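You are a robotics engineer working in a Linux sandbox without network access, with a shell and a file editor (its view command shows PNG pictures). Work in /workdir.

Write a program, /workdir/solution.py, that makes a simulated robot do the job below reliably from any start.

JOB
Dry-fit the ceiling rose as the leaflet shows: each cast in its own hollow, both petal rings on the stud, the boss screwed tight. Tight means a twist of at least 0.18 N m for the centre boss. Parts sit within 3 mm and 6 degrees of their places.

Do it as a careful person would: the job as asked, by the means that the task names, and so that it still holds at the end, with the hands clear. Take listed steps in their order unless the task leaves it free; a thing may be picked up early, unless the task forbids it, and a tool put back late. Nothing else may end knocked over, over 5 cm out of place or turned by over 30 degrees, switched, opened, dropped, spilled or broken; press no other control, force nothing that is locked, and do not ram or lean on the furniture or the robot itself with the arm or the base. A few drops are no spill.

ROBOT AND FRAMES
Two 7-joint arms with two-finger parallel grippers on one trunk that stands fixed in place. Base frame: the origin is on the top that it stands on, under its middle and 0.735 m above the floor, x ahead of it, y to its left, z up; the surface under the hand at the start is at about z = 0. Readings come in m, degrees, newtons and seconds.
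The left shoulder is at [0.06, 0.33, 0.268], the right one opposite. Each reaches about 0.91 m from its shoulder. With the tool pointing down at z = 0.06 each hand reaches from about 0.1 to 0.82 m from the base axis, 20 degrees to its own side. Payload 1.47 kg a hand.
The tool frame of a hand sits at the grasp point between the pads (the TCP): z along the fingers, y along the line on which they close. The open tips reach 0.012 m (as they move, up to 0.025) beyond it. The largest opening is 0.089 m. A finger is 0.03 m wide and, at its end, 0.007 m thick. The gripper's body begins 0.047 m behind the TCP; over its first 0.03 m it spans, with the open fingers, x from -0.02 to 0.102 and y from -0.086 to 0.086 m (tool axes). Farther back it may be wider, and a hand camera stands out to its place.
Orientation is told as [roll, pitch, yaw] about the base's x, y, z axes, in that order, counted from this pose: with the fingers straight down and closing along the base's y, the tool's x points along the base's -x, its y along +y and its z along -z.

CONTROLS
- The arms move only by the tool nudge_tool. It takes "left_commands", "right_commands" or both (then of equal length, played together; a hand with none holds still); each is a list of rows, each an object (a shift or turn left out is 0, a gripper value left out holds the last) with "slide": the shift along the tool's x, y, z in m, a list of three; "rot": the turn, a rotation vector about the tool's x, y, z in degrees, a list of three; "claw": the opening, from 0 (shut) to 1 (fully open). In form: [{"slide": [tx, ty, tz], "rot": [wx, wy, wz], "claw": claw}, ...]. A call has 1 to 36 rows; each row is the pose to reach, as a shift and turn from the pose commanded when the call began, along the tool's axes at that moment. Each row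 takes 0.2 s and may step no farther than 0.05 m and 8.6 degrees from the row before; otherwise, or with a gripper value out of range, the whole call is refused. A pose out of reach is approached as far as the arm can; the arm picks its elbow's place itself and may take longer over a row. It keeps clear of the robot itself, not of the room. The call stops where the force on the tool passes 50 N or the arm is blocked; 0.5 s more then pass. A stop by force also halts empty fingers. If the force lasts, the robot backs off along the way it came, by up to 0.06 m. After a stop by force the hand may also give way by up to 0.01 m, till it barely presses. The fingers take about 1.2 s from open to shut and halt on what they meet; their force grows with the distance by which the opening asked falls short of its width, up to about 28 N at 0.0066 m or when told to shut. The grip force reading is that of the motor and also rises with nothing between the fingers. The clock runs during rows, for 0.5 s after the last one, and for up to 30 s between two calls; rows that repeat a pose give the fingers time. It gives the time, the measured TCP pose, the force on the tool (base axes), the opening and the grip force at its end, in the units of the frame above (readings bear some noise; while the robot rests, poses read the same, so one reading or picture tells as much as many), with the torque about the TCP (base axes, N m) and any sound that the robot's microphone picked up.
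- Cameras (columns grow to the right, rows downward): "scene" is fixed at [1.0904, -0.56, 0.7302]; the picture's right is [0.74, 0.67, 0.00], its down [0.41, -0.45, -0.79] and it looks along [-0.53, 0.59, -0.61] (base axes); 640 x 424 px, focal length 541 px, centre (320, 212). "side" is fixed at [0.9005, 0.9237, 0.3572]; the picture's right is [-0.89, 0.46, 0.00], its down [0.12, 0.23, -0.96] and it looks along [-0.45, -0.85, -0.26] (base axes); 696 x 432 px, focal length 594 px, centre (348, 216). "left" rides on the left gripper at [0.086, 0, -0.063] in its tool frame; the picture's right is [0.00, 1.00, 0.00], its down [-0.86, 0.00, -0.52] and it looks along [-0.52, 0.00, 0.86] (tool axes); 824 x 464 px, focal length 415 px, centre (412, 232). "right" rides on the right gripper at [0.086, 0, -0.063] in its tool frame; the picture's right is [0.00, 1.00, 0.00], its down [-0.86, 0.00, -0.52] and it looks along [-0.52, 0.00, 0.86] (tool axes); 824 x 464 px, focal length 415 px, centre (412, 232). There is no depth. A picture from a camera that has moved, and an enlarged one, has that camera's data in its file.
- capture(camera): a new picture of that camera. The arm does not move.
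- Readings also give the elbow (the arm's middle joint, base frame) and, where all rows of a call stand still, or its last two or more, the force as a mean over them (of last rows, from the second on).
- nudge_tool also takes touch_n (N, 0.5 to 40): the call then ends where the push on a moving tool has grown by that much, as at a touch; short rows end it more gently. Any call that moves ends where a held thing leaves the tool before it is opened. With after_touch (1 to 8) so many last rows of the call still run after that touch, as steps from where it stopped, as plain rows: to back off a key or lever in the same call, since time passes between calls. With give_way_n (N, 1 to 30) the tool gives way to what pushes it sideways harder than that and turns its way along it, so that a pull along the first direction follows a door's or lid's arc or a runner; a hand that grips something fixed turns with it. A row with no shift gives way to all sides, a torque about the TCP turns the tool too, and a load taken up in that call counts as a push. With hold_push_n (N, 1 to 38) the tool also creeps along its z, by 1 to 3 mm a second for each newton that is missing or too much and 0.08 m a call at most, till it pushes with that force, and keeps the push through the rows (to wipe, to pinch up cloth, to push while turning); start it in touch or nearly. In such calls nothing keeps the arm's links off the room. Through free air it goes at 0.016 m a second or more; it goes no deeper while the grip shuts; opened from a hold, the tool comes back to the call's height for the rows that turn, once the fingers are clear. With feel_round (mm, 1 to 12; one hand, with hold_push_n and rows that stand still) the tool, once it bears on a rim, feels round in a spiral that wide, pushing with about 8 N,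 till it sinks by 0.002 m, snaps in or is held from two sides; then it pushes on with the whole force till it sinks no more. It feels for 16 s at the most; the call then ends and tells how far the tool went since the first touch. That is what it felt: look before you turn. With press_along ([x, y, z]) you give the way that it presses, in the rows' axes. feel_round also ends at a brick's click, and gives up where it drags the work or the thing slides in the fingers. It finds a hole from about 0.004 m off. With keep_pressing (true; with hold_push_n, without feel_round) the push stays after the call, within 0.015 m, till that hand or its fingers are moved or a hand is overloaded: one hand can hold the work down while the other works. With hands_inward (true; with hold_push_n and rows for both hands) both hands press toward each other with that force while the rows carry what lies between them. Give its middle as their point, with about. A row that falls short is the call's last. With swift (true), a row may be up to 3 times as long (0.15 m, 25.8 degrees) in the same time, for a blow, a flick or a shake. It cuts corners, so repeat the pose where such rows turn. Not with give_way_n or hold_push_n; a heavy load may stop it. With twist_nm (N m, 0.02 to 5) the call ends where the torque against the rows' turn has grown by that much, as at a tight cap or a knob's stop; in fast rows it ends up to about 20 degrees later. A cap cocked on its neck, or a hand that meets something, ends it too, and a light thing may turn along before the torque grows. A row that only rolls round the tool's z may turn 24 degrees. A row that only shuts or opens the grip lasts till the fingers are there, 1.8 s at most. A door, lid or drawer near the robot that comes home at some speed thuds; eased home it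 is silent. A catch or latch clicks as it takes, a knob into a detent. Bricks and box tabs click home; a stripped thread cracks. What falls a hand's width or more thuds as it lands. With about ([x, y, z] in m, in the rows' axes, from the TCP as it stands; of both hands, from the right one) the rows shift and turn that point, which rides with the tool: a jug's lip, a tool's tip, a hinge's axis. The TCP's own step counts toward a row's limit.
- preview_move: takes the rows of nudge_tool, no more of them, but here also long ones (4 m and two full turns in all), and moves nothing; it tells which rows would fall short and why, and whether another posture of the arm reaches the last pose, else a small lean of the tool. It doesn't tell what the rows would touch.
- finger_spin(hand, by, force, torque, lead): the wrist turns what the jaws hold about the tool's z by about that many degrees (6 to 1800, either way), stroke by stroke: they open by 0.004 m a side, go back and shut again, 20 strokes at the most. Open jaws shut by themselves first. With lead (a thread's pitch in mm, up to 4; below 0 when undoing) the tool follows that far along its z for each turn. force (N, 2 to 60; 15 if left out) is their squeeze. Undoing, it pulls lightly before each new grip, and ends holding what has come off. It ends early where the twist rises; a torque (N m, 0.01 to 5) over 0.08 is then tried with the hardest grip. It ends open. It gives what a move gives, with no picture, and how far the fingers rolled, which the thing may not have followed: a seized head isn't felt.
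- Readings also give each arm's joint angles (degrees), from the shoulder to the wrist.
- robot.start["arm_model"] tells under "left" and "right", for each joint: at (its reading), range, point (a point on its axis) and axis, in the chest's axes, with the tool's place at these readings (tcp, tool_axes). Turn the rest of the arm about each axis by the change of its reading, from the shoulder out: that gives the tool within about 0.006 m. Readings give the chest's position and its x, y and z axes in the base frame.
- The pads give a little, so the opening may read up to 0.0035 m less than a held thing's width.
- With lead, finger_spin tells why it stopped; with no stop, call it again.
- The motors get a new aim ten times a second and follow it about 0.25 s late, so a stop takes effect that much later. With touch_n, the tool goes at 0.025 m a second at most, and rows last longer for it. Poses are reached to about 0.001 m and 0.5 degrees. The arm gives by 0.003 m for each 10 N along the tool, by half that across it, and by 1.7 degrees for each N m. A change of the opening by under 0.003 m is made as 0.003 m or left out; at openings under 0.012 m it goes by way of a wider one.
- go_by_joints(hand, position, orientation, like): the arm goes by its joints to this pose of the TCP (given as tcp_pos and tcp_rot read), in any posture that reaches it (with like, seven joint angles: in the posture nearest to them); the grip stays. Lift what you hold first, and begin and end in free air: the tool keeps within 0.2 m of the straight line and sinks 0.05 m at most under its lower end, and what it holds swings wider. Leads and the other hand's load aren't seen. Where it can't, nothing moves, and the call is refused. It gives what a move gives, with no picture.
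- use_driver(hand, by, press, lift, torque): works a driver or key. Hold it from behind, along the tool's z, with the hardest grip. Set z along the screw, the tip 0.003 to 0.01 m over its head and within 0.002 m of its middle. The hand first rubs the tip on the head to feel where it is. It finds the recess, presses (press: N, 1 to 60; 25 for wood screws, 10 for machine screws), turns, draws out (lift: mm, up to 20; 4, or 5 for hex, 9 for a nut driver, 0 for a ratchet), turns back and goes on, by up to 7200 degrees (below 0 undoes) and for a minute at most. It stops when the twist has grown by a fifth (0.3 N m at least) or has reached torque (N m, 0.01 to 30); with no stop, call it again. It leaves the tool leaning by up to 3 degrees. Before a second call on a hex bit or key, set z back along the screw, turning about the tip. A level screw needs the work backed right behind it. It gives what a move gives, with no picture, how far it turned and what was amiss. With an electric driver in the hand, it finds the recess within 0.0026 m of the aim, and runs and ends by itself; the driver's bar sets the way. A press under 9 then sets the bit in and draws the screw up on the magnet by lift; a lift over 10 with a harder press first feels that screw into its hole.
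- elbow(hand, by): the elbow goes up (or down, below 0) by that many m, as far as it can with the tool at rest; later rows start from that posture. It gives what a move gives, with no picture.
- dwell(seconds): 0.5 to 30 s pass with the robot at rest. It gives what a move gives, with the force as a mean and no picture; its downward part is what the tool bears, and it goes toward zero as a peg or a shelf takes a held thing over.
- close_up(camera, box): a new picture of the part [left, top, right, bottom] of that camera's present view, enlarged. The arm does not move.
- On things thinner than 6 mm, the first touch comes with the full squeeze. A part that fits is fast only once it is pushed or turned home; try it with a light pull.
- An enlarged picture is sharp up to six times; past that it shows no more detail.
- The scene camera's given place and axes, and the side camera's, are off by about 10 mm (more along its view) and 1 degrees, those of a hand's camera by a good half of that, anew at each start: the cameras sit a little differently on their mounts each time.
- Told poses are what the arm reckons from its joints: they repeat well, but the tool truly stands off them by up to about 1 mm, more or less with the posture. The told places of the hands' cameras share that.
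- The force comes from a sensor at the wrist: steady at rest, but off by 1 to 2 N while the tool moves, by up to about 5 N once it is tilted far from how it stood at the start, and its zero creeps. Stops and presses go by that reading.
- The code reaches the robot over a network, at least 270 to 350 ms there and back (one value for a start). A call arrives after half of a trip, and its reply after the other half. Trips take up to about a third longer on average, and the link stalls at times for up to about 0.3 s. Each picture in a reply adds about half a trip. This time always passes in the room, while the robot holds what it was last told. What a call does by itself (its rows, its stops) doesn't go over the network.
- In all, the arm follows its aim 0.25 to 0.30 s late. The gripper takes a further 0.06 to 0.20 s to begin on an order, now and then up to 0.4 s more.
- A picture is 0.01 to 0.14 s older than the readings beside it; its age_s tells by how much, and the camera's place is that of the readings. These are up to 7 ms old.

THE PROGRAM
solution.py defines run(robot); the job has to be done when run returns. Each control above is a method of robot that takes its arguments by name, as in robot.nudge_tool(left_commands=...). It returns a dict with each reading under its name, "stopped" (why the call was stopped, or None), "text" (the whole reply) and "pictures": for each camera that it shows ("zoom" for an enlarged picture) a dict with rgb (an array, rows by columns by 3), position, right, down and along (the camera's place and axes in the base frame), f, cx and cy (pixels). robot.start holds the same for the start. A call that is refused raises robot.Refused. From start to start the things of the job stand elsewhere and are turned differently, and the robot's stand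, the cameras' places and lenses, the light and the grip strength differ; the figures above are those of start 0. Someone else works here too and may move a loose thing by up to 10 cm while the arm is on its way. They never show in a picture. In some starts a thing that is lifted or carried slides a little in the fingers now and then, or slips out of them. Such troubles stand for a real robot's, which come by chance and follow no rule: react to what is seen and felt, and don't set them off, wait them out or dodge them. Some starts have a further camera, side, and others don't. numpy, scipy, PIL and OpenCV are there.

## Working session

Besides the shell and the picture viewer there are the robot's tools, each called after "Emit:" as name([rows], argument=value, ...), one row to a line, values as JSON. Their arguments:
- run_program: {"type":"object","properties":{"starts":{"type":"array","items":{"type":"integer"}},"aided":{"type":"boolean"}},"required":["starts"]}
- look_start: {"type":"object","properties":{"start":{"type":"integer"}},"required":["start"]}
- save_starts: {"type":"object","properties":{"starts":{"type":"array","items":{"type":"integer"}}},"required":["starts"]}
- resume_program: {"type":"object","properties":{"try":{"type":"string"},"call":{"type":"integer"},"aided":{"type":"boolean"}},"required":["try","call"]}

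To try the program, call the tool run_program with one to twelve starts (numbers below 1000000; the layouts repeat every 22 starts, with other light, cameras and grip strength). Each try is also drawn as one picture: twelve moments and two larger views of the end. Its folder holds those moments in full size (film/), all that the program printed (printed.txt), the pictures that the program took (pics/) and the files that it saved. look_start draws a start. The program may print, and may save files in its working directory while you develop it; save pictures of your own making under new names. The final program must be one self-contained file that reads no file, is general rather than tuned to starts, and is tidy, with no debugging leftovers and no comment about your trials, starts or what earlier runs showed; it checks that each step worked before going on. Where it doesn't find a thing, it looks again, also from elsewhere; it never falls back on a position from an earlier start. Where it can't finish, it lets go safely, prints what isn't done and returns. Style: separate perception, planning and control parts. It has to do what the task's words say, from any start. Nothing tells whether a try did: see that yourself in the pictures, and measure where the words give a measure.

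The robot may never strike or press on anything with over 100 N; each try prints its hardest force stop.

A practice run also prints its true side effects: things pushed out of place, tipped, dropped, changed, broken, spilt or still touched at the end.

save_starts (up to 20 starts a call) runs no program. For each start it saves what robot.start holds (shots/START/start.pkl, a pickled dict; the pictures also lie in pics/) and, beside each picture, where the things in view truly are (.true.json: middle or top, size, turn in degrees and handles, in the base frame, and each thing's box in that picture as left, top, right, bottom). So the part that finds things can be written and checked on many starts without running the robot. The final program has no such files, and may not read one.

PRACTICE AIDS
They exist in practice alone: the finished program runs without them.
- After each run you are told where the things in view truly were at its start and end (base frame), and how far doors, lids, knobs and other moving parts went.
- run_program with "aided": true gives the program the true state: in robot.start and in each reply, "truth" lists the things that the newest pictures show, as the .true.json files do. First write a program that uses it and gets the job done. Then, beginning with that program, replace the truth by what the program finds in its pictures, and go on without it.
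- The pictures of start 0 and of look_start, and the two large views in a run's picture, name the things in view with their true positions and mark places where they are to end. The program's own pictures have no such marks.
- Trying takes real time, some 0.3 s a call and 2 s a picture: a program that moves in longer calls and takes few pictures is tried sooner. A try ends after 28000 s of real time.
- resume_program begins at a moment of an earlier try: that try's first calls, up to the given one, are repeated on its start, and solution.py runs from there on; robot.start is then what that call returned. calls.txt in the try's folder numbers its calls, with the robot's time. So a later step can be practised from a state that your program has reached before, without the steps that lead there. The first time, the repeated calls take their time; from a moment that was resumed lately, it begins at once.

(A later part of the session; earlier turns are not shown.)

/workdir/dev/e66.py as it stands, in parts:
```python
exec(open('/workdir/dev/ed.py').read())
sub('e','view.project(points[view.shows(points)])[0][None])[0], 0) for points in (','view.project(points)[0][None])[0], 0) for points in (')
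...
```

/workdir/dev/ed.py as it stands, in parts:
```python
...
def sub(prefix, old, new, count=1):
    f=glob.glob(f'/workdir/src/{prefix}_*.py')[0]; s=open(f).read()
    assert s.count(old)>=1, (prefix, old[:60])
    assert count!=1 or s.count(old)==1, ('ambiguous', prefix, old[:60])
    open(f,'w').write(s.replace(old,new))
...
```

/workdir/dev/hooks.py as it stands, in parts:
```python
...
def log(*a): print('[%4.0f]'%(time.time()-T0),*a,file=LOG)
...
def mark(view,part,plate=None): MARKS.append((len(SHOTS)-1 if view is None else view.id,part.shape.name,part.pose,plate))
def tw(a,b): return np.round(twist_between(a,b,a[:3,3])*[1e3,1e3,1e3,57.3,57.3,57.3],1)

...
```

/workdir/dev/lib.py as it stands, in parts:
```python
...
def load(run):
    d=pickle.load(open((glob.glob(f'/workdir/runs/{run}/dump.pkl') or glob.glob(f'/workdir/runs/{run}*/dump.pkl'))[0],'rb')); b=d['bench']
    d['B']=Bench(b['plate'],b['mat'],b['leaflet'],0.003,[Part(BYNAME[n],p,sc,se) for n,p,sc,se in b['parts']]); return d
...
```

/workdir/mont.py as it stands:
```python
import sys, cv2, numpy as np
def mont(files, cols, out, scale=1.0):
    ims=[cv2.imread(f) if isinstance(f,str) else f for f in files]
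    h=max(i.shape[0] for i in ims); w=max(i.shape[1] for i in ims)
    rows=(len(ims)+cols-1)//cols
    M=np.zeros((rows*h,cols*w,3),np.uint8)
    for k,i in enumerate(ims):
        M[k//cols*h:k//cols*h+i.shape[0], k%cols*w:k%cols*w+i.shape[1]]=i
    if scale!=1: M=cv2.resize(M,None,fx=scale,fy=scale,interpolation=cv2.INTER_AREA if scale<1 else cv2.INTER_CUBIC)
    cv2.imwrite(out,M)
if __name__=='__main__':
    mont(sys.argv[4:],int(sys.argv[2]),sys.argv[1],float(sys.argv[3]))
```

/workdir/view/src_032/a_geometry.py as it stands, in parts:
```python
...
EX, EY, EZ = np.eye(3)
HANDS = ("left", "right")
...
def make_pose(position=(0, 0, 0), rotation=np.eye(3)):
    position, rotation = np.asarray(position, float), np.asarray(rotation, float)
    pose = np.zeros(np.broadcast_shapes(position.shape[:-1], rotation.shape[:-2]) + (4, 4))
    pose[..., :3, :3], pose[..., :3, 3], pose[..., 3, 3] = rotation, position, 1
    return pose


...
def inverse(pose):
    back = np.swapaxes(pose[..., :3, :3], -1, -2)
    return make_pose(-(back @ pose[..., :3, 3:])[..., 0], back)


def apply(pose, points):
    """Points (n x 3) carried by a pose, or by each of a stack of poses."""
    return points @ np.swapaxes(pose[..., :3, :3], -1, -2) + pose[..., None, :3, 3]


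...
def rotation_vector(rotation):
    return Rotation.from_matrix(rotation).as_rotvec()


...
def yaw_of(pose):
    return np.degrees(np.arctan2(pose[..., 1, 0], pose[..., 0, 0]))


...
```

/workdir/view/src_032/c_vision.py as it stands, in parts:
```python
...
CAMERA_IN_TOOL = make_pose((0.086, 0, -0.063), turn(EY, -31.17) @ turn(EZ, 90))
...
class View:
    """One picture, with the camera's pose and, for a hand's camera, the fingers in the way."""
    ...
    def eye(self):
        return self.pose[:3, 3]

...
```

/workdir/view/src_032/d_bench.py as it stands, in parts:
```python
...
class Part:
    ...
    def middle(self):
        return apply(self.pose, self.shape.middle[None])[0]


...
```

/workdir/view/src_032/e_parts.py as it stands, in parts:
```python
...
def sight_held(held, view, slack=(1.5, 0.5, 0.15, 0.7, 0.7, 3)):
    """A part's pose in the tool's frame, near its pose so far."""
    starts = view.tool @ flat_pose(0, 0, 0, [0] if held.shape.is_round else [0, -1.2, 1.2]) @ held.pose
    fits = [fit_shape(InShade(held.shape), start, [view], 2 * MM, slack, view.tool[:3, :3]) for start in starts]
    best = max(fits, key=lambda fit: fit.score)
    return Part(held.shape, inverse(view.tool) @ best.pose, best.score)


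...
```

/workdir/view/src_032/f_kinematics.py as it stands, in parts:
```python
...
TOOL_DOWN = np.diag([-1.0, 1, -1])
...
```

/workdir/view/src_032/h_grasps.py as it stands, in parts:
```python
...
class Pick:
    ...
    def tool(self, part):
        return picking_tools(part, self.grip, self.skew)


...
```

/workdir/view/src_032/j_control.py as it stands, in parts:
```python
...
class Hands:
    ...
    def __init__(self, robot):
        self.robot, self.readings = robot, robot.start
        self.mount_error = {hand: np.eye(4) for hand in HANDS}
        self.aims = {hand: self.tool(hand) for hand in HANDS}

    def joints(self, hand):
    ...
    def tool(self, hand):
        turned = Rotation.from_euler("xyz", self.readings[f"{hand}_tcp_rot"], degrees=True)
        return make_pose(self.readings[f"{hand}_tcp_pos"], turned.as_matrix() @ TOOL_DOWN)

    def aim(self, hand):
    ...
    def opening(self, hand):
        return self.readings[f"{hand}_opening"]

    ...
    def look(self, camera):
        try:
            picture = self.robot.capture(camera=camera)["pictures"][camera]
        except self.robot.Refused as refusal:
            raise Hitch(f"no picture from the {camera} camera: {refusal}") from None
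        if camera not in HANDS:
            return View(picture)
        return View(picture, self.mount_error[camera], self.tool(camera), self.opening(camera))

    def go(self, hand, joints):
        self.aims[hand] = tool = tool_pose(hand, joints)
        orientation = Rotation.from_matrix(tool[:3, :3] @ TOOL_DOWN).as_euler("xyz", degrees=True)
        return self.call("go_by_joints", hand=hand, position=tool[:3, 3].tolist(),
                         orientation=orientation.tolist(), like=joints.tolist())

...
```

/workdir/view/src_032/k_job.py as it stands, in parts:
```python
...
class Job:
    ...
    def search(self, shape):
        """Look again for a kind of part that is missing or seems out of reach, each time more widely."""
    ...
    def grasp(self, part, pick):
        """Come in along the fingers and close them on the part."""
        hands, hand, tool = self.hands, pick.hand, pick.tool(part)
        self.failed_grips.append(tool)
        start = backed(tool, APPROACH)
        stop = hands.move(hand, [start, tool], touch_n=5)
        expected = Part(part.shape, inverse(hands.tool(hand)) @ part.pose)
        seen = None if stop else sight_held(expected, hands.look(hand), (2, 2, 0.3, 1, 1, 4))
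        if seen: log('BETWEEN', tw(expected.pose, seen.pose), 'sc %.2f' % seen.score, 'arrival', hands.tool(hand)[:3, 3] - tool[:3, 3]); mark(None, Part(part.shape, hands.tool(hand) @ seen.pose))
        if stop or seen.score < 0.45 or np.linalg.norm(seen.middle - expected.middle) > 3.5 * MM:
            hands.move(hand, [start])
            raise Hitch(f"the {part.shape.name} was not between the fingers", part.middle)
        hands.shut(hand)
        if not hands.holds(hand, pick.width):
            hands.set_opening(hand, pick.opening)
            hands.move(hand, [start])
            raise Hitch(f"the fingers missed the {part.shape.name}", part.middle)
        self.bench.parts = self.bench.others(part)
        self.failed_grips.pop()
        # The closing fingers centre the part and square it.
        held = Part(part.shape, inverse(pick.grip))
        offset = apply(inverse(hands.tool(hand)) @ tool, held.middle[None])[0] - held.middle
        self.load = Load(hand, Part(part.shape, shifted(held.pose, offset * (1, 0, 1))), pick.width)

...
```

```bash
cd /workdir && cat > dev/t67.py <<'E'
import re,glob,numpy as np,sys
np.set_printoptions(precision=2,suppress=True,linewidth=170)
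vec=lambda s:np.array(s.split(),float)
rows=[]
for f in sorted(glob.glob('/workdir/runs/0[23]*/log.txt')):
    run=f.split('/')[-2]; cur={}
    for l in open(f):
        if m:=re.search(r'PLAN (broad leaf|slim leaf|flower|beaded border|large|small|boss).*tilt (\d+).* tilts (\d+) (\d+)',l): cur=dict(kind=m[1],run=run,tilt=int(m[2]),tt=int(m[4]))
        if m:=re.search(r'BETWEEN \[(.*?)\]',l): cur['between']=vec(m[1])
        if m:=re.search(r'held \[(.*?)\] (\S+)',l): cur['held']=vec(m[1]); cur['sc']=float(m[2])
        if m:=re.search(r'HOVER plate \[(.*?)\]',l): cur['plate']=vec(m[1])
        if (m:=re.search(r'DOWN short (\S+)',l)) and 'short' not in cur and 'held' in cur and 'between' in cur: cur['short']=float(m[1]); rows.append(cur)
        if m:=re.search(r'HOME .*False \[(.*?)\]',l): cur['home']=vec(m[1])
for k in ('broad leaf','slim leaf','flower','beaded border'):
    R=[r for r in rows if r['kind']==k and r['tilt']==0 and r['run']>='029']; H=np.array([r['held'] for r in R]); S=np.array([r['short'] for r in R])>1.0; Bt=np.array([r['between'] for r in R]); P=np.array([r['plate'] for r in R])
    print(k,len(R),'miss',S.mean().round(2),'held mean',H.mean(0),'sd',H.std(0),'between sd',Bt.std(0),'corr x',np.corrcoef(H[:,0],Bt[:,0])[0,1].round(2),'corr yaw',np.corrcoef(H[:,5],Bt[:,5])[0,1].round(2))
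    for name,x in (('|x|',abs(H[:,0])),('|x-btw|',abs(H[:,0]-Bt[:,0])),('|y|',abs(H[:,1])),('|yaw|',abs(H[:,5])),('plate',np.hypot(*P[:,:2].T))):
        q=np.percentile(x,[0,33,66,90,100]); print('    ',name,q,[round(S[(x>=a)&(x<=b)].mean(),2) for a,b in zip(q,q[1:])])
E
python dev/t67.py
```

```text
broad leaf 119 miss 0.18 held mean [ 0.19 -0.09 -0.06 -0.   -0.13 -0.07] sd [0.8  0.63 0.05 0.15 0.36 1.04] between sd [0.24 0.28 0.12 0.12 0.19 0.42] corr x 0.22 corr yaw 0.42
     |x| [0.  0.4 0.8 1.3 2.1] [np.float64(0.23), np.float64(0.19), np.float64(0.11), np.float64(0.13)]
     |x-btw| [0.  0.3 0.8 1.4 2.1] [np.float64(0.25), np.float64(0.2), np.float64(0.15), np.float64(0.15)]
     |y| [0.  0.3 0.7 1.  1.6] [np.float64(0.09), np.float64(0.17), np.float64(0.21), np.float64(0.47)]
     |yaw| [0.  0.2 0.6 1.1 5.2] [np.float64(0.17), np.float64(0.14), np.float64(0.28), np.float64(0.08)]
     plate [0.   0.41 0.81 1.27 1.91] [np.float64(0.22), np.float64(0.12), np.float64(0.24), np.float64(0.17)]
slim leaf 111 miss 0.14 held mean [ 0.28 -0.05 -0.03  0.02 -0.28 -0.02] sd [1.05 0.61 0.05 0.14 0.34 0.74] between sd [0.33 0.23 0.08 0.16 0.46 0.47] corr x 0.22 corr yaw 0.64
     |x| [0.  0.5 1.1 1.7 3.4] [np.float64(0.09), np.float64(0.08), np.float64(0.2), np.float64(0.15)]
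     |x-btw| [0.   0.4  0.96 1.7  3.5 ] [np.float64(0.12), np.float64(0.08), np.float64(0.15), np.float64(0.23)]
     |y| [0.  0.3 0.6 0.9 1.5] [np.float64(0.09), np.float64(0.24), np.float64(0.2), np.float64(0.11)]
     |yaw| [0.  0.3 0.7 1.2 1.9] [np.float64(0.2), np.float64(0.05), np.float64(0.11), np.float64(0.15)]
     plate [0.1  0.36 0.71 1.32 2.08] [np.float64(0.15), np.float64(0.14), np.float64(0.1), np.float64(0.17)]
flower 98 miss 0.11 held mean [ 0.08 -0.12 -0.01  0.01  0.08  0.04] sd [0.95 0.74 0.03 0.1  0.19 0.25] between sd [0.26 0.22 0.1  0.11 0.25 0.31] corr x 0.32 corr yaw 0.1
     |x| [0.   0.4  0.9  1.43 3.  ] [np.float64(0.08), np.float64(0.06), np.float64(0.13), np.float64(0.3)]
     |x-btw| [0.  0.3 0.8 1.5 2.6] [np.float64(0.09), np.float64(0.03), np.float64(0.17), np.float64(0.27)]
     |y| [0.   0.3  0.8  1.23 1.6 ] [np.float64(0.12), np.float64(0.16), np.float64(0.08), np.float64(0.0)]
     |yaw| [0.   0.1  0.2  0.43 0.7 ] [np.float64(0.12), np.float64(0.1), np.float64(0.11), np.float64(0.1)]
     plate [0.   0.42 0.81 1.3  2.75] [np.float64(0.15), np.float64(0.09), np.float64(0.08), np.float64(0.09)]
beaded border 103 miss 0.28 held mean [ 0.21  0.07  0.05 -0.    0.02 -0.08] sd [0.96 0.76 0.08 0.37 0.4  0.69] between sd [0.41 0.32 0.15 0.29 0.3  0.23] corr x 0.36 corr yaw 0.35
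     |x| [0.1  0.37 0.9  1.58 2.6 ] [np.float64(0.26), np.float64(0.18), np.float64(0.44), np.float64(0.36)]
     |x-btw| [0.   0.4  0.83 1.5  3.  ] [np.float64(0.17), np.float64(0.32), np.float64(0.31), np.float64(0.58)]
     |y| [0.  0.3 0.8 1.2 1.9] [np.float64(0.29), np.float64(0.22), np.float64(0.37), np.float64(0.38)]
     |yaw| [0.   0.3  0.6  1.08 2.1 ] [np.float64(0.19), np.float64(0.3), np.float64(0.3), np.float64(0.73)]
     plate [0.   0.49 0.91 1.57 2.37] [np.float64(0.18), np.float64(0.26), np.float64(0.38), np.float64(0.45)]
```

```bash
cd /workdir && cat > dev/t68.py <<'E'
exec(open('/workdir/dev/lib.py').read())
import re
for run in ('033_start44','033_start41','033_start57'):
    d=load(run); L=open(f'/workdir/runs/{run}/log.txt').read().split('\n'); out={}
    for i,l in enumerate(L):
        if m:=re.search(r' view (\d+) (left|right)',l):
            s=d['shots'][int(m[1])]; p=s['picture']
            told=make_pose(p['position'],Rotation.from_matrix(np.c_[p['right'],p['down'],p['along']]).as_matrix())
            c=inverse(s['tool'])@told
            nxt=' '.join(L[i+1:i+3]); kind='hover' if 'HOVER held' in nxt else 'between' if 'BETWEEN' in nxt else 'other'
            out.setdefault((kind,m[2]),[]).append(np.r_[1000*(c[:3,3]-CAMERA_IN_TOOL[:3,3]),np.degrees(rotation_vector(c[:3,:3]@CAMERA_IN_TOOL[:3,:3].T))])
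            if kind=='hover' and run=='033_start44': print(m[1],m[2],np.round(out[kind,m[2]][-1],2),re.search(r'held \[.*?\]',nxt)[0],p.get('age_s'))
    for k,v in sorted(out.items()): print(run,k,len(v),np.round(np.mean(v,0),2),np.round(np.std(v,0),2))
E
python dev/t68.py
```

```text
22 left [-0.4   0.15 -0.2  -0.02  0.05 -0.23] held [-0.8  0.4 -0.1 -0.1 -0.3  4.4] 0.041
26 left [-0.4  -0.57  0.1  -0.08  0.01 -0.09] held [ 0.4 -0.8 -0.1 -0.1 -0.   0.2] 0.045
34 left [ 0.42 -0.71 -0.2  -0.05  0.01 -0.13] held [-0.4 -0.4 -0.1 -0.1 -0.6  5.2] 0.05
38 left [ 0.8   0.56  0.    0.1   0.01 -0.14] held [ 1.7  0.1 -0.   0.   0.2  0.5] 0.035
42 left [-0.51  0.39  0.3   0.03  0.   -0.09] held [ 0.1 -0.  -0.  -0.1 -0.2  0.3] 0.04
46 left [ 0.18  1.04  0.4   0.02  0.06 -0.18] held [ 0.9  0.7 -0.  -0.2 -0.4  0.8] 0.044
50 left [-0.59  0.11  0.    0.01  0.05 -0.09] held [-0.3 -0.2 -0.  -0.   0.1 -0.3] 0.04
65 left [ 0.73  0.78  0.45 -0.08  0.01 -0.04] held [ 1.7  0.5 -0.  -0.  -0.5 -0.1] 0.035
69 right [-0.38 -0.69  0.15 -0.07  0.   -0.12] held [-0.7 -0.5 -0.  -0.1 -0.1  0. ] 0.029
73 right [-0.86  0.17 -0.5  -0.03  0.06 -0.07] held [-0.7  0.3 -0.   0.1 -0.1  0. ] 0.046
77 right [ 0.08 -0.55 -1.1   0.03  0.02 -0.05] held [ 2.2 -0.6  0.1 -0.1  0.3  0.7] 0.019
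81 right [-0.09 -0.05 -0.79 -0.   -0.01 -0.02] held [ 1.1 -0.2 -0.   0.  -0.5  0.3] 0.044
85 right [-0.63 -0.55  0.1  -0.11  0.01 -0.15] held [-1.5  0.8  0.1  0.2  0.   1. ] 0.042
89 right [ 0.55 -0.41 -0.05  0.02  0.06 -0.09] held [ 0.1 -0.2 -0.  -0.2 -0.2 -0.8] 0.04
93 left [-0.12 -0.88 -0.05 -0.06  0.07 -0.04] held [ 0.5 -0.7  0.1  0.2  0.7  0.2] 0.021
97 right [-1.55 -0.18 -1.    0.21  0.38 -0.08] held [ 1.5 -0.6  0.1 -0.3  1.   0.1] 0.028
101 right [-0.27 -0.42 -0.55  0.1   0.05 -0.26] held [ 0.1 -0.3 -0.1  0.1 -0.4 -0.1] 0.039
105 left [-0.42 -0.44 -0.25 -0.06  0.09 -0.2 ] held [-1.1 -0.6 -0.  -0.1  0.2  0.2] 0.05
109 left [-0.11 -0.18  0.1  -0.03  0.01 -0.1 ] held [ 0.3 -0.7  0.   0.1 -0.2  0.4] 0.051
033_start44 ('between', 'left') 13 [-0.25 -0.14  0.06 -0.01  0.05 -0.11] [0.49 0.37 0.23 0.03 0.02 0.03]
033_start44 ('between', 'right') 9 [ 0.08 -0.24 -0.18 -0.02  0.06 -0.09] [0.53 0.66 0.31 0.03 0.04 0.03]
033_start44 ('hover', 'left') 11 [-0.04  0.02  0.06 -0.02  0.04 -0.12] [0.48 0.6  0.23 0.05 0.03 0.06]
033_start44 ('hover', 'right') 8 [-0.4  -0.33 -0.47  0.02  0.07 -0.1 ] [0.6  0.27 0.46 0.09 0.12 0.07]
033_start44 ('other', 'left') 44 [-0.16  0.01 -0.01 -0.01  0.04 -0.1 ] [0.51 0.51 0.34 0.05 0.06 0.06]
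033_start44 ('other', 'right') 30 [ 0.03 -0.28 -0.15 -0.03  0.05 -0.09] [0.63 0.37 0.36 0.08 0.06 0.07]
033_start41 ('between', 'left') 12 [ 0.28 -0.37 -0.05  0.03  0.1   0.  ] [0.38 0.53 0.19 0.05 0.06 0.04]
033_start41 ('between', 'right') 10 [ 0.34 -0.17  0.01  0.01  0.06  0.  ] [0.53 0.46 0.18 0.09 0.06 0.04]
033_start41 ('hover', 'left') 9 [0.13 0.16 0.05 0.05 0.05 0.06] [0.67 0.66 0.21 0.09 0.08 0.19]
033_start41 ('hover', 'right') 10 [ 0.27 -0.42 -0.12  0.01  0.08  0.04] [0.65 0.61 0.38 0.08 0.07 0.15]
033_start41 ('other', 'left') 43 [ 0.32 -0.23  0.01  0.02  0.05 -0.  ] [0.5  0.61 0.3  0.08 0.07 0.05]
033_start41 ('other', 'right') 30 [ 0.37 -0.15 -0.09  0.    0.06  0.  ] [0.7  0.73 0.31 0.08 0.07 0.07]
033_start57 ('between', 'left') 11 [-0.03  0.5  -0.    0.03  0.09  0.06] [0.5  0.65 0.28 0.07 0.06 0.04]
033_start57 ('between', 'right') 9 [-2.96  0.61  5.6   0.03  0.06  0.06] [0.72 0.61 0.25 0.06 0.06 0.02]
033_start57 ('hover', 'left') 10 [0.06 0.09 0.03 0.   0.07 0.05] [0.59 0.57 0.34 0.06 0.05 0.04]
033_start57 ('hover', 'right') 9 [-3.14  1.06  5.52  0.04  0.06  0.05] [1.14 0.72 0.25 0.06 0.08 0.07]
033_start57 ('other', 'left') 36 [0.04 0.53 0.12 0.02 0.05 0.08] [0.67 0.72 0.36 0.06 0.1  0.08]
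033_start57 ('other', 'right') 30 [-3.15  0.37  5.48  0.01  0.06  0.04] [0.81 0.63 0.5  0.11 0.09 0.07]
```

```bash
cd /workdir && cat > dev/t69.py <<'E'
exec(open('/workdir/dev/lib.py').read())
import re
run='033_start44'
d=load(run); L=open(f'/workdir/runs/{run}/log.txt').read().split('\n')
for i,l in enumerate(L):
    if m:=re.search(r' view (\d+) (left|right)',l):
        k=int(m[1]); s=d['shots'][k]; p=s['picture']
        if not 19<k<53: continue
        w=1000*(np.array(p['position'])-(s['tool']@CAMERA_IN_TOOL)[:3,3])
        prev=[x for x in L[:i] if '   #' in x][-1]
        print(k,m[2],'world',np.round(w,2),'tool',np.round(w@s['tool'][:3,:3],2),s['tool'][:3,3],'yaw %.0f'%yaw_of(s['tool']),prev.split()[3:5],p['position'])
E
python dev/t69.py; head -c 1500 runs/033_start44/calls.txt; ls runs/033_start44/pics | head; cat runs/033_start44/pics/$(ls runs/033_start44/pics | grep json | sed -n 30p)
```

```text
20 left world [-0.79  0.43  0.1 ] tool [-0.82 -0.38 -0.1 ] [0.5978 0.3401 0.1097] yaw -4 ['go_by', 'l'] [0.683  0.3343 0.1725]
21 left world [-0.69  0.53 -0.2 ] tool [-0.73 -0.48  0.2 ] [0.5976 0.341  0.0399] yaw -4 ['nudge', 'l'] [0.6829 0.3353 0.1024]
22 left world [-0.15  0.4   0.2 ] tool [-0.4   0.15 -0.2 ] [0.4883 0.1181 0.0863] yaw -90 ['go_by', 'l'] [0.4886 0.0325 0.1495]
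23 left world [-0.54  0.38  1.1 ] tool [-0.41  0.5  -1.11] [0.4896 0.1181 0.1216] yaw -85 ['nudge', 'l'] [0.496  0.0332 0.1863]
24 left world [-0.72  0.49 -0.2 ] tool [-0.67 -0.54  0.2 ] [0.4875 0.3405 0.1103] yaw 5 ['go_by', 'l'] [0.5727 0.3482 0.1728]
25 left world [-0.55  0.34 -0.1 ] tool [-0.52 -0.39  0.1 ] [0.4876 0.3408 0.0403] yaw 5 ['nudge', 'l'] [0.5729 0.3491 0.1029]
26 left world [-0.4   0.57 -0.1 ] tool [-0.4  -0.57  0.1 ] [0.412  0.0399 0.0871] yaw 0 ['go_by', 'l'] [0.4976 0.0407 0.15  ]
27 left world [-0.5   0.16  0.1 ] tool [-0.5  -0.16 -0.1 ] [0.4112 0.0405 0.1218] yaw 0 ['nudge', 'l'] [0.4967 0.041  0.1849]
28 left world [-0.78  0.71 -0.2 ] tool [-0.8  -0.68  0.2 ] [0.4876 0.264  0.11  ] yaw -2 ['go_by', 'l'] [0.573  0.262  0.1725]
29 left world [-0.28  0.16 -0.2 ] tool [-0.29 -0.15  0.2 ] [0.4878 0.2658 0.04  ] yaw -2 ['nudge', 'l'] [0.5737 0.2634 0.1025]
30 left world [-0.56  0.47 -0.15] tool [-0.73  0.    0.15] [0.5266 0.2346 0.1801] yaw -40 ['go_by', 'l'] [0.5915 0.1798 0.2434]
31 left world [-0.23 -0.17 -0.35] tool [-0.28 -0.02  0.35] [0.5263 0.2973 0.1796] yaw 40 ['go_by', 'l'] [0.5917 0.3522 0.2427]
32 left world [-0.21  0.37  0.35] tool [-0.21 -0.37 -0.35] [0.5481 0.3099 0.1095] yaw 0 ['go_by', 'l'] [0.634  0.3105 0.1727]
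33 left world [-0.4   0.22 -0.2 ] tool [-0.4  -0.22  0.2 ] [0.5487 0.3104 0.0403] yaw 0 ['nudge', 'l'] [0.6343 0.311  0.1031]
34 left world [-0.71  0.42  0.2 ] tool [ 0.42 -0.71 -0.2 ] [ 0.4901 -0.0365  0.0872] yaw 90 ['go_by', 'l'] [0.4892 0.0497 0.1507]
35 left world [-0.76  0.39 -0.15] tool [ 0.46 -0.72  0.15] [ 0.4896 -0.038   0.1231] yaw 95 ['nudge', 'l'] [0.481  0.0477 0.1864]
36 left world [-0.28  0.3  -0.05] tool [-0.26 -0.32  0.05] [0.5968 0.2648 0.11  ] yaw 5 ['go_by', 'l'] [0.6823 0.2726 0.1728]
37 left world [-0.57  0.34 -0.35] tool [-0.55 -0.38  0.35] [0.5979 0.266  0.0404] yaw 3 ['nudge', 'l'] [0.6833 0.2713 0.1029]
38 left world [-0.8   0.56  0.  ] tool [0.8  0.56 0.  ] [0.5669 0.0407 0.087 ] yaw -180 ['go_by', 'l'] [0.4801 0.0407 0.15  ]
39 left world [-0.8   0.55  0.35] tool [ 0.79  0.57 -0.35] [0.568  0.04   0.1215] yaw -179 ['nudge', 'l'] [0.4811 0.0392 0.1847]
40 left world [-0.3  -0.05  0.3 ] tool [-0.3   0.03 -0.3 ] [0.4871 0.4013 0.1111] yaw 4 ['go_by', 'l'] [0.5726 0.4071 0.1744]
41 left world [-0.52  0.2  -0.1 ] tool [-0.51 -0.24  0.1 ] [0.4872 0.4015 0.0412] yaw 5 ['nudge', 'l'] [0.5724 0.4086 0.1041]
42 left world [-0.64  0.08 -0.3 ] tool [-0.51  0.39  0.3 ] [0.4292 0.1    0.0886] yaw -45 ['go_by', 'l'] [0.4899 0.0398 0.1513]
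43 left world [-0.66  0.06  0.  ] tool [-0.51  0.42 -0.  ] [0.4287 0.1008 0.1234] yaw -45 ['nudge', 'l'] [0.4893 0.0405 0.1864]
44 left world [-0.57  0.12 -0.35] tool [-0.57 -0.08  0.35] [0.5871 0.4043 0.1115] yaw -3 ['go_by', 'l'] [0.6725 0.3995 0.174 ]
45 left world [-0.56  0.31 -0.1 ] tool [-0.57 -0.29  0.1 ] [0.5876 0.4034 0.041 ] yaw -2 ['nudge', 'l'] [0.6732 0.4004 0.1036]
46 left world [-0.87  0.6  -0.4 ] tool [0.18 1.04 0.4 ] [0.5494 0.1011 0.0887] yaw -134 ['go_by', 'l'] [0.4881 0.0402 0.151 ]
47 left world [-0.71 -0.24 -0.25] tool [0.66 0.34 0.25] [0.5506 0.1021 0.1237] yaw -134 ['nudge', 'l'] [0.4901 0.0402 0.1866]
48 left world [-0.84  0.18 -0.05] tool [-0.01  0.86  0.05] [0.6631 0.2529 0.1117] yaw -101 ['go_by', 'l'] [0.6456 0.1686 0.1745]
49 left world [-0.8  -0.15 -0.05] tool [0.3  0.75 0.05] [0.6633 0.2544 0.0416] yaw -101 ['nudge', 'l'] [0.6457 0.1698 0.1044]
50 left world [-0.5   0.34  0.  ] tool [-0.59  0.11  0.  ] [ 0.5499 -0.0198  0.0888] yaw -45 ['go_by', 'l'] [ 0.6104 -0.0804  0.1515]
51 left world [ 0.   -0.36 -0.1 ] tool [0.26 0.25 0.1 ] [ 0.5496 -0.0192  0.1237] yaw -45 ['nudge', 'l'] [ 0.6106 -0.0805  0.1863]
52 left world [-0.19  0.63  0.4 ] tool [ 0.64 -0.12 -0.4 ] [0.2997 0.4208 0.1065] yaw 96 ['go_by', 'l'] [0.29   0.5069 0.1699]
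1 0.2 s capture
2 2.5 s go_by_joints
3 2.9 s capture
4 5.8 s go_by_joints
5 6.1 s capture
6 9.5 s go_by_joints
7 9.8 s capture
8 12.9 s go_by_joints
9 13.2 s capture
10 17.6 s go_by_joints
11 18.0 s capture
12 21.9 s go_by_joints
13 24.6 s go_by_joints
14 24.9 s capture
15 28.1 s go_by_joints
16 28.4 s capture
17 31.6 s go_by_joints
18 31.9 s capture
19 34.7 s go_by_joints
20 35.0 s capture
21 39.7 s go_by_joints
22 40.0 s capture
23 42.2 s go_by_joints
24 42.5 s capture
25 44.3 s go_by_joints
26 44.6 s capture
27 48.0 s go_by_joints
28 48.4 s capture
29 51.0 s go_by_joints
30 51.3 s capture
31 53.8 s go_by_joints
32 54.1 s capture
33 57.8 s go_by_joints
34 58.1 s capture
35 62.4 s go_by_joints
36 65.6 s go_by_joints
37 67.1 s go_by_joints
38 67.4 s capture
39 70.0 s go_by_joints
40 71.6 s go_by_joints
41 71.9 s capture
42 75.3 s go_by_joints
43 75.6 s capture
44 101.8 s nudge_tool
45 104.5 s go_by_joints
46 106.8 s go_by_joints
47 107.1 s capture
48 111.3 s nudge_tool
49 111.6 s capture
50 113.7 s nudge_tool
51 115.9 s nudge_tool
52 118.2 s go_by_joints
53 118.5 s capture
54 120.2 s nudge_tool
55 123.3 s nudge_tool
56 124.5 s nudge_tool
57 126.2 s nudge_tool
58 126.5 s capture
59 128.1 s nudge_tool
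60 130.5 s go_by_joints
61 130.8 s capture
62 135.0 s nudge_tool
63 135.3 s capture
64 137.4 s nudge_tool
65 139.6 s nudge_tool
66 142.1 s go_by_joints
67 144.4 s go_by_joints
68 144.8 s capture
69 146.5 s nudge_tool
70 149.8 s nudge_tool
71 151.0 s nudge_tool
72 152.7 s nudge_too000_left.json
000_left.png
000_right.json
000_right.png
000_scene.json
000_scene.png
000_side.json
000_side.png
001_scene.json
001_scene.png
{"position": [0.5729, 0.3491, 0.1029], "right": [0.0935, -0.9957, 0.0007], "down": [-0.8506, -0.0795, 0.5199], "along": [-0.5176, -0.0492, -0.8543], "f": 415.0, "cx": 412.0, "cy": 232.0, "age_s": 0.038}
```

```bash
cd /workdir && cat > dev/t69.py <<'E'
exec(open('/workdir/dev/lib.py').read())
import re
for run in ('033_start44','033_start41','033_start57','033_start36','033_start55'):
  d=load(run); L=open(f'/workdir/runs/{run}/log.txt').read().split('\n')
  for hand in HANDS:
    A=[];y=[];E=[];K=[];G=[]
    for i,l in enumerate(L):
        if m:=re.search(r'go_by %s .*err \[(.*?)\]'%hand[0],l): E.append(np.array(m[1].split(),float))
        if m:=re.search(r' view (\d+) '+hand,l):
            s=d['shots'][int(m[1])]; p=s['picture']; prev=[x for x in L[:i] if '   #' in x][-1]
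            A.append(np.c_[s['tool'][:3,:3],np.eye(3)[:,:2]]); y.append(np.array(p['position'])-s['tool'][:3,3]); e=re.search(r'err \[(.*?)\]',prev); K.append(bool(e)); G.append(np.array(e[1].split(),float) if e else np.zeros(3))
    x=np.linalg.lstsq(np.vstack(A),np.concatenate(y),rcond=None)[0]; r=1000*(np.array(y)-np.array(A)@x); K=np.array(K); G=np.array(G)
    print(run,hand,'c',np.round(1000*x[:3],1),'cam-minus-reading',np.round(1000*x[3:],2),'resid sd go',np.round(r[K].std(0),2),'nudge',np.round(r[~K].std(0),2),'| go err mean',np.round(np.mean(E,0),2),'sd',np.round(np.std(E,0),2),' sd of cam-minus-command',np.round((r+G)[K].std(0),2))
E
python dev/t69.py; cp solution.py view/dev_033.py; cat > solution.py <<'E'
import numpy as np
def run(robot):
    np.set_printoptions(precision=4,suppress=True,linewidth=170)
    s=robot.start
    print('start',s['right_tcp_pos'],s['right_tcp_rot'],s['pictures']['right']['position'])
    for pos in ([0.45,-0.1,0.12],[0.55,-0.2,0.1],[0.4,-0.25,0.1]):
        r=robot.go_by_joints(hand='right',position=pos,orientation=[0,0,0])
        print('go',pos,r['time'],r['right_tcp_pos'],r['right_tcp_rot'],list(r['pictures']))
        for k in range(3):
            c=robot.capture(camera='right'); print('  cap',c.get('time'),c.get('right_tcp_pos'),c.get('right_tcp_rot'),c['pictures']['right']['position'],[k for k in c] if k==0 else '')
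        r=robot.dwell(seconds=0.5); print('  dwell',r['time'],r['right_tcp_pos'],r['right_tcp_rot'])
        r=robot.nudge_tool(right_commands=[{'slide':[0,0,0.02]}]); print('  nudge',r['time'],r['right_tcp_pos'],r['right_tcp_rot'],{k:p['position'] for k,p in r['pictures'].items()})
        for k in range(2):
            c=robot.capture(camera='right'); print('  cap',c.get('time'),c.get('right_tcp_pos'),c['pictures']['right']['position'])
E
```

```text
033_start44 left c [ 86.1   0.  -63. ] cam-minus-reading [-0.61  0.32] resid sd go [0.27 0.3  0.27] nudge [0.16 0.22 0.34] | go err mean [ 0.02 -0.11 -0.02] sd [0.39 0.5  0.35]  sd of cam-minus-command [0.27 0.49 0.27]
033_start44 right c [ 86.2  -0.1 -63.2] cam-minus-reading [-0.56  0.41] resid sd go [0.41 0.25 0.4 ] nudge [0.21 0.21 0.33] | go err mean [ 0.04 -0.09  0.08] sd [0.5  0.5  0.37]  sd of cam-minus-command [0.37 0.47 0.31]
033_start41 left c [ 86.3   0.1 -63. ] cam-minus-reading [0.37 0.66] resid sd go [0.28 0.32 0.27] nudge [0.27 0.15 0.24] | go err mean [-0.01 -0.05 -0.04] sd [0.4  0.52 0.34]  sd of cam-minus-command [0.37 0.55 0.25]
033_start41 right c [ 86.1   0.  -63.1] cam-minus-reading [0.56 0.64] resid sd go [0.36 0.46 0.33] nudge [0.23 0.25 0.23] | go err mean [-0.    0.19  0.1 ] sd [0.43 0.66 0.34]  sd of cam-minus-command [0.44 0.66 0.31]
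033_start57 left c [ 86.1   0.  -62.9] cam-minus-reading [-0.34 -0.91] resid sd go [0.31 0.41 0.29] nudge [0.24 0.17 0.29] | go err mean [ 0.05 -0.07 -0.03] sd [0.36 0.54 0.38]  sd of cam-minus-command [0.34 0.5  0.31]
033_start57 right c [ 82.8   0.  -57.5] cam-minus-reading [-0.39 -0.98] resid sd go [0.51 0.6  0.34] nudge [0.29 0.22 0.36] | go err mean [ 0.02  0.16 -0.05] sd [0.6  0.66 0.43]  sd of cam-minus-command [0.53 0.55 0.35]
033_start36 left c [ 86.2   0.  -63. ] cam-minus-reading [0.68 0.55] resid sd go [0.38 0.56 0.32] nudge [0.26 0.2  0.41] | go err mean [0.06 0.26 0.03] sd [0.92 2.31 0.34]  sd of cam-minus-command [0.29 0.61 0.29]
033_start36 right c [ 86.2   0.  -63.1] cam-minus-reading [0.87 0.55] resid sd go [0.29 0.3  0.46] nudge [0.24 0.21 0.3 ] | go err mean [ 0.01 -0.23  0.15] sd [0.5  0.6  0.42]  sd of cam-minus-command [0.48 0.56 0.32]
033_start55 left c [ 86.1   0.  -63. ] cam-minus-reading [ 0.85 -0.35] resid sd go [0.27 0.36 0.84] nudge [0.41 0.05 0.72] | go err mean [-0.25 -0.14  0.2 ] sd [0.45 0.47 0.69]  sd of cam-minus-command [0.4  0.59 0.28]
033_start55 right c [ 86.2  -0.  -63.1] cam-minus-reading [ 0.87 -0.41] resid sd go [0.28 0.41 0.24] nudge [0.22 0.24 0.3 ] | go err mean [ 0.02 -0.07 -0.02] sd [0.46 0.62 0.41]  sd of cam-minus-command [0.43 0.57 0.42]
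```

Emit:
run_program(starts=[44], aided=true)

```text
start 44: the program ran to its end; ended at 21 s after 24 calls; force stops 0; side effects: none; picture: runs/034_start44/film.png
truly, at the start (base frame, m): broad leaf cast middle [0.6, 0.265, 0.019], turned -177.0 degrees; slim leaf cast middle [0.6, 0.402, 0.019], turned 177.0 degrees; flower cast middle [0.687, -0.177, 0.016], turned 166.0 degrees; beaded border cast middle [0.615, -0.234, 0.019], turned -178.0 degrees; broad leaf cast middle [0.6, 0.34, 0.019], turned 176.0 degrees; slim leaf cast middle [0.301, 0.421, 0.01], turned 97.0 degrees; flower cast middle [0.426, -0.334, 0.019], turned -93.0 degrees; beaded border cast middle [0.547, -0.235, 0.019], turned 179.0 degrees; broad leaf cast middle [0.49, 0.265, 0.019], turned 178.0 degrees; slim leaf cast middle [0.5, 0.402, 0.019], turned -176.0 degrees; flower cast middle [0.352, -0.322, 0.019], turned 99.0 degrees; beaded border cast middle [0.489, -0.33, 0.019], turned 175.0 degrees; broad leaf cast middle [0.49, 0.34, 0.019], turned -175.0 degrees; slim leaf cast middle [0.666, 0.266, 0.019], turned -102.0 degrees; flower cast middle [0.43, -0.394, 0.019], turned -76.0 degrees; beaded border cast middle [0.386, -0.166, 0.019], turned -100.0 degrees
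truly, at the end (base frame, m): broad leaf cast middle [0.6, 0.265, 0.019], turned -177.0 degrees; slim leaf cast middle [0.6, 0.402, 0.019], turned 177.0 degrees; flower cast middle [0.687, -0.177, 0.016], turned 166.0 degrees; beaded border cast middle [0.615, -0.234, 0.019], turned -178.0 degrees; broad leaf cast middle [0.6, 0.34, 0.019], turned 176.0 degrees; slim leaf cast middle [0.301, 0.421, 0.01], turned 97.0 degrees; flower cast middle [0.426, -0.334, 0.019], turned -93.0 degrees; beaded border cast middle [0.547, -0.235, 0.019], turned 179.0 degrees; broad leaf cast middle [0.49, 0.265, 0.019], turned 178.0 degrees; slim leaf cast middle [0.5, 0.402, 0.019], turned -176.0 degrees; flower cast middle [0.352, -0.322, 0.019], turned 99.0 degrees; beaded border cast middle [0.489, -0.33, 0.019], turned 175.0 degrees; broad leaf cast middle [0.49, 0.34, 0.019], turned -175.0 degrees; slim leaf cast middle [0.666, 0.266, 0.019], turned -102.0 degrees; flower cast middle [0.43, -0.394, 0.019], turned -76.0 degrees; beaded border cast middle [0.386, -0.166, 0.019], turned -100.0 degrees
start [0.4598, 0.0532, 0.2619] [0.0, 0.0, 0.0] [0.3724 0.0535 0.3253]
go [0.45, -0.1, 0.12] 1.7 [0.4494, -0.1005, 0.1199] [-0.1, 0.1, 0.2] []
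  cap None None None [ 0.3634 -0.0997  0.1833] ['stopped', 'text', 'taken', 'truth', 'pictures']
  cap None None None [ 0.3635 -0.0995  0.1833] 
  cap None None None [ 0.3635 -0.0995  0.1833] 
  dwell 4.5 [0.4502, -0.0996, 0.1199] [-0.2, 0.1, 0.2]
  nudge 5.6 [0.4496, -0.1, 0.0999] [-0.2, 0.2, 0.2] {}
  cap None None [ 0.3626 -0.0996  0.1632]
  cap None None [ 0.3626 -0.0996  0.1631]
go [0.55, -0.2, 0.1] 8.4 [0.5503, -0.2002, 0.1003] [0.1, 0.1, 0.0] []
  cap None None None [ 0.4636 -0.1997  0.1634] ['stopped', 'text', 'taken', 'truth', 'pictures']
  cap None None None [ 0.4635 -0.1996  0.1634] 
  cap None None None [ 0.4634 -0.1996  0.1634] 
  dwell 11.1 [0.5499, -0.1999, 0.1001] [0.0, 0.1, 0.0]
  nudge 12.2 [0.55, -0.1997, 0.0794] [0.0, 0.2, 0.0] {}
  cap None None [ 0.4632 -0.1996  0.1431]
  cap None None [ 0.4631 -0.1996  0.1434]
go [0.4, -0.25, 0.1] 16.0 [0.3998, -0.25, 0.1005] [0.2, 0.0, 0.2] []
  cap None None None [ 0.3131 -0.2497  0.1636] ['stopped', 'text', 'taken', 'truth', 'pictures']
  cap None None None [ 0.3131 -0.2498  0.1635] 
  cap None None None [ 0.3131 -0.2498  0.1635] 
  dwell 18.8 [0.3998, -0.2499, 0.1004] [0.2, 0.1, 0.1]
  nudge 19.8 [0.4, -0.2505, 0.0803] [0.1, 0.2, 0.1] {}
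  cap None None [ 0.3129 -0.2504  0.1431]
  cap None None [ 0.3129 -0.2504  0.1432]
```

```bash
cd /workdir && for s in 55 52 38 50; do echo "== $s"; grep -n "HITCH.*\(go home\|missed\)" -B26 runs/033_start$s/log.txt | grep -v 'plate fit\|CHECK\|view ' | cut -c1-200 | sed -e 's/\[[-0-9, ]*\] \[/[/' -e "s/{'.*commands'://" | grep 'TRUE\|HOVER\|DOWN\|FELT\|HITCH\|PLAN\|BETWEEN\|SEEN\|(2, 0, 0)' ; done
```

```text
== 55
567-[ 717] SEEN [-0.0001 -0.0002 -0.    ] tilt 23.3 sc 0.90
568-[ 718] PLAN beaded border [ 0.6471 -0.5607  0.0165] tilt 23 sc 0.90 right tilts 21 10 seat 3 open 0.035
571-[ 720] SEEN [-0.0001 -0.0001 -0.    ] tilt 23.2 sc 0.90
572-[ 720] PLAN beaded border [ 0.647  -0.5608  0.0165] tilt 23 sc 0.90 right tilts 21 10 seat 3 open 0.035
575-[ 723] BETWEEN [ 0.3 -0.1  0.2  0.2 -0.1 -0.1] sc 0.91 arrival [-0.0003  0.0003 -0.0003]
576-[ 724]    #343 nudge r 2.4s [0.6773, -0.6022, 0.0411] op 0.0188 27.8 F [0.6, -1.0, 2.2]  (2, 0, 0)} 
580-[ 729] HOVER held [ 0.2  0.6 -0.3 -1.4 -0.3  1. ] 0.83
582-[ 729] HOVER plate [-0.4 -0.1 -0.2 -0.  -0.   0.1]
585-[ 735] DOWN short 5.6 lateral [-1.0655  0.1194]
587-[ 742] FELT short 5.3 lateral [-0.736  0.028]
589-[ 750] FELT short 5.7 lateral [-1.0822  0.1166]
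591-[ 758] FELT short 5.8 lateral [-1.3175  0.086 ]
592:[ 758] HITCH Hitch('the beaded border would not go home')
== 52
219-[ 291] SEEN [0.0001 0.0006 0.0014] tilt 18.2 sc 0.88
220-[ 291] PLAN slim leaf [0.3493 0.4508 0.0178] tilt 18 sc 0.88 left tilts 18 0 seat 2 open 0.037
223-[ 294]       TRUE in tool slim leaf cast [-3.5  1.1 23.3] yaw -0.3 tilt 17
224-[ 294] BETWEEN [ 0.5  0.2  0.  -0.4  0.1  0.1] sc 0.86 arrival [-0.0007  0.0006 -0.0004]
225-[ 295]    #139 nudge l 2.5s [0.3488, 0.4596, 0.0385] op 0.0209 28.5 F [0.5, -0.2, -0.2]  (2, 0, 0)} 
230-[ 303]       TRUE in tool slim leaf cast [ 2.9 -0.3 22.2] yaw 1.9 tilt 2
231-[ 303] HOVER held [ 2.   0.2  0.  -0.2  0.1 -1.5] 0.47
233-[ 303] HOVER plate [ 0.  -0.1 -0.3  0.1  0.1 -0. ]
236-[ 306] DOWN short 7.2 lateral [ 0.1648 -0.2333]
238-[ 310] FELT short 6.2 lateral [-0.6281 -0.849 ]
240-[ 316] FELT short 6.2 lateral [-0.697  -0.7765]
242-[ 322] FELT short 5.9 lateral [-1.1209 -0.7656]
243:[ 322] HITCH Hitch('the slim leaf would not go home')
512-[ 549] SEEN [0.0008 0.0001 0.    ] tilt 0.0 sc 0.92
513-[ 549] PLAN beaded border [ 0.6266 -0.4024  0.019 ] tilt 0 sc 0.92 right tilts 0 0 seat 1 open 0.035
516-[ 552]       TRUE in tool beaded border cast [-34.4  15.7  21.7] yaw 106.1 tilt 0
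517-[ 552] BETWEEN [-0.5  0.  -0.1  0.1 -0.4 -0.1] sc 0.91 arrival [-0.      0.0001 -0.0006]
518-[ 554]    #306 nudge r 2.7s [0.6344, -0.3658, 0.0412] op 0.0194 28.1 F [0.0, -1.1, 0.4]  (2, 0, 0)} 
523-[ 561]       TRUE in tool beaded border cast [-34.5  14.2  22.4] yaw 106.0 tilt 0
524-[ 561] HOVER held [-1.1 -0.2  0.1 -0.3 -0.5 -0.3] 0.87
526-[ 562] HOVER plate [-0.3 -0.   0.1  0.  -0.1  0. ]
529-[ 566] DOWN short 5.6 lateral [ 0.133  -0.1464]
531-[ 572] FELT short 5.6 lateral [ 0.6918 -0.7274]
533-[ 579] FELT short 5.6 lateral [ 0.5282 -0.5751]
535-[ 585] FELT short 5.7 lateral [ 0.6927 -0.7281]
536:[ 585] HITCH Hitch('the beaded border would not go home')
== 38
460-[ 539] SEEN [ 0.0002 -0.0003  0.    ] tilt 0.0 sc 0.81
461-[ 539] PLAN beaded border [ 0.4791 -0.3345  0.019 ] tilt 0 sc 0.81 right tilts 0 0 seat 1 open 0.035
464-[ 542]       TRUE in tool beaded border cast [-28.4  10.4  22.3] yaw 98.2 tilt 0
465-[ 542] BETWEEN [ 0.1  0.3  0.  -0.2 -0.3 -0.2] sc 0.85 arrival [-0.0001 -0.0005 -0.0001]
466-[ 543]    #274 nudge r 2.5s [0.4722, -0.3055, 0.0415] op 0.018 27.8 F [-0.4, 0.0, 0.1]  (2, 0, 0)} 
471-[ 551]       TRUE in tool beaded border cast [-27.2  13.1  24. ] yaw 103.2 tilt 0
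472-[ 551] HOVER held [-0.9  1.  -0.1  0.5 -0.2 -1.7] 0.52
474-[ 551] HOVER plate [-0.2  1.3 -0.1 -0.  -0.   0.2]
477-[ 555] DOWN short 6.3 lateral [ 0.1467 -0.2506]
479-[ 561] FELT short 6.2 lateral [ 0.6729 -0.1389]
481-[ 567] FELT short 6.2 lateral [1.0362 0.2046]
483-[ 574] FELT short 6.1 lateral [0.9878 0.5162]
484:[ 574] HITCH Hitch('the beaded border would not go home')
== 50
367-[ 491]       TRUE in tool flower cast [-10.6   0.1  24.5] yaw -59.8 tilt 0
368-[ 491] HOVER held [0.2 0.  0.1 0.  0.2 0.2] 0.79
370-[ 491] HOVER plate [ 0.1  0.6 -0.4 -0.   0.  -0. ]
373-[ 495] DOWN short 1.0 lateral [0.5937 0.2167]
380-[ 499] PLAN flower [ 0.6498 -0.3509  0.0185] tilt 0 sc 0.68 right tilts 0 0 seat 0 open 0.046
384-[ 502] SEEN [-0.0004  0.0012  0.    ] tilt 0.0 sc 0.66
385-[ 503] PLAN flower [ 0.6494 -0.3497  0.0185] tilt 0 sc 0.66 right tilts 0 0 seat 0 open 0.046
388-[ 506] BETWEEN [-0.9 -0.5 -0.  -0.   0.1 -0.1] sc 0.50 arrival [-0.0004  0.0007 -0.0001]
389-[ 507]    #241 nudge r 2.6s [0.649, -0.349, 0.041] op 0.0 15.4 F [-0.3, -0.6, -0.1]  (2, 0, 0)} 
392:[ 508] HITCH Hitch('the fingers missed the flower')
```

```bash
cd /workdir && cat > /tmp/e1.py <<'E'
exec(open('/workdir/dev/ed.py').read())
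sub('j','''        self.aims = {hand: self.tool(hand) for hand in HANDS}
''','''        self.offsets = {hand: np.zeros(3) for hand in HANDS}  # what the position readings lack
        self.equations = {hand: 0.3 * np.eye(6)[3:5] for hand in HANDS}
        self.aims = {hand: self.tool(hand) for hand in HANDS}
''')
sub('j','''        return make_pose(self.readings[f"{hand}_tcp_pos"], turned.as_matrix() @ TOOL_DOWN)
''','''        return make_pose(self.readings[f"{hand}_tcp_pos"] + self.offsets[hand], turned.as_matrix() @ TOOL_DOWN)

    def tool_by_camera(self, hand, eye):
        """The tool's pose by its camera's told place, which is free of the readings' noise and offset.
        Each such place tells more about the camera's lever from the tool, and about that offset."""
        rotation = self.tool(hand)[:3, :3]
        rows = np.c_[rotation, EX, EY, np.subtract(eye, self.readings[f"{hand}_tcp_pos"])]
        self.equations[hand] = rows = np.vstack([self.equations[hand], rows])
        lever, self.offsets[hand][:2] = np.split(np.linalg.lstsq(rows[:, :5], rows[:, 5], rcond=None)[0], [3])
        return make_pose(eye - rotation @ lever, rotation)
''')
sub('j','''        return View(picture, self.mount_error[camera], self.tool(camera), self.opening(camera))
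''','''        tool = self.tool_by_camera(camera, picture["position"])
        return View(picture, self.mount_error[camera], tool, self.opening(camera))
''')
sub('j','''position=tool[:3, 3].tolist(),''','''position=(tool[:3, 3] - self.offsets[hand]).tolist(),''')
sub('k','''        expected = Part(part.shape, inverse(hands.tool(hand)) @ part.pose)
        seen = None if stop else sight_held(expected, hands.look(hand), (2, 2, 0.3, 1, 1, 4))
        if seen: log('BETWEEN', tw(expected.pose, seen.pose), 'sc %.2f' % seen.score, 'arrival', hands.tool(hand)[:3, 3] - tool[:3, 3]); mark(None, Part(part.shape, hands.tool(hand) @ seen.pose))
''','''        view = hands.look(hand)
        expected = Part(part.shape, inverse(view.tool) @ part.pose)
        seen = sight_held(expected, view, (2, 2, 0.3, 1, 1, 4))
        log('BETWEEN', tw(expected.pose, seen.pose), 'sc %.2f' % seen.score, 'arrival', view.tool[:3, 3] - tool[:3, 3]); mark(None, Part(part.shape, view.tool @ seen.pose))
''')
sub('k','''        offset = apply(inverse(hands.tool(hand)) @ tool, held.middle[None])[0] - held.middle
''','''        offset = apply(inverse(view.tool) @ tool, held.middle[None])[0] - held.middle
''')
E
python /tmp/e1.py; cat dev/ed.py; sed -n 222,245p src/e_parts.py
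```

```text
import glob
def sub(prefix, old, new, count=1):
    f=glob.glob(f'/workdir/src/{prefix}_*.py')[0]; s=open(f).read()
    assert s.count(old)>=1, (prefix, old[:60])
    assert count!=1 or s.count(old)==1, ('ambiguous', prefix, old[:60])
    open(f,'w').write(s.replace(old,new))
def between(prefix, start, end, new):
    """Replace from start up to (not including) end."""
    f=glob.glob(f'/workdir/src/{prefix}_*.py')[0]; s=open(f).read()
    assert s.count(start)==1, (s.count(start), start)
    a=s.index(start); b=len(s) if end is None else s.index(end,a+1)
    open(f,'w').write(s[:a]+new+s[b:])
        if tilt < 12:
            fit = fit_shape(shape, levelled(part.pose @ slide, level), views, 4 * MM, (5, 5, 0.1, 0.1, 0.1, 10), in_front=near)
            found.append(Part(shape, levelled(fit.pose, level), fit.score))
        if tilt > 0.5:
            found.append(fit_leaning(bench, shape, part.pose @ slide, views, around, near))
    best = max(found, key=lambda option: option.score * odds_of(option.pose) ** 2)
    best.score *= face_agrees(best, views)
    best.sighting = views[0]
    if shape.petals and tilt_of(best.pose) < 45:
        best.pose = turn_to_petals(best, views[0])
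    return best


def identify(spot, bench, views):
    """The part that a spot most likely is, or None."""
    guesses = []
    for shape in SEATS:
        for poses in resting_poses(spot, shape, bench):
            merit = overlap(spot, shape, poses) * odds_of(poses)
            for _ in range(1 if shape is BOSS else 4):
                guesses.append(Part(shape, poses[merit.argmax()], merit.max()))
                merit[attitude_gap(shape, poses, guesses[-1].pose) < 40] = 0
    guesses.sort(key=lambda guess: -guess.score)
    views = [spot.view] + [view for view in witnesses(bench, views, spot.place) if view is not spot.view][:2]
```

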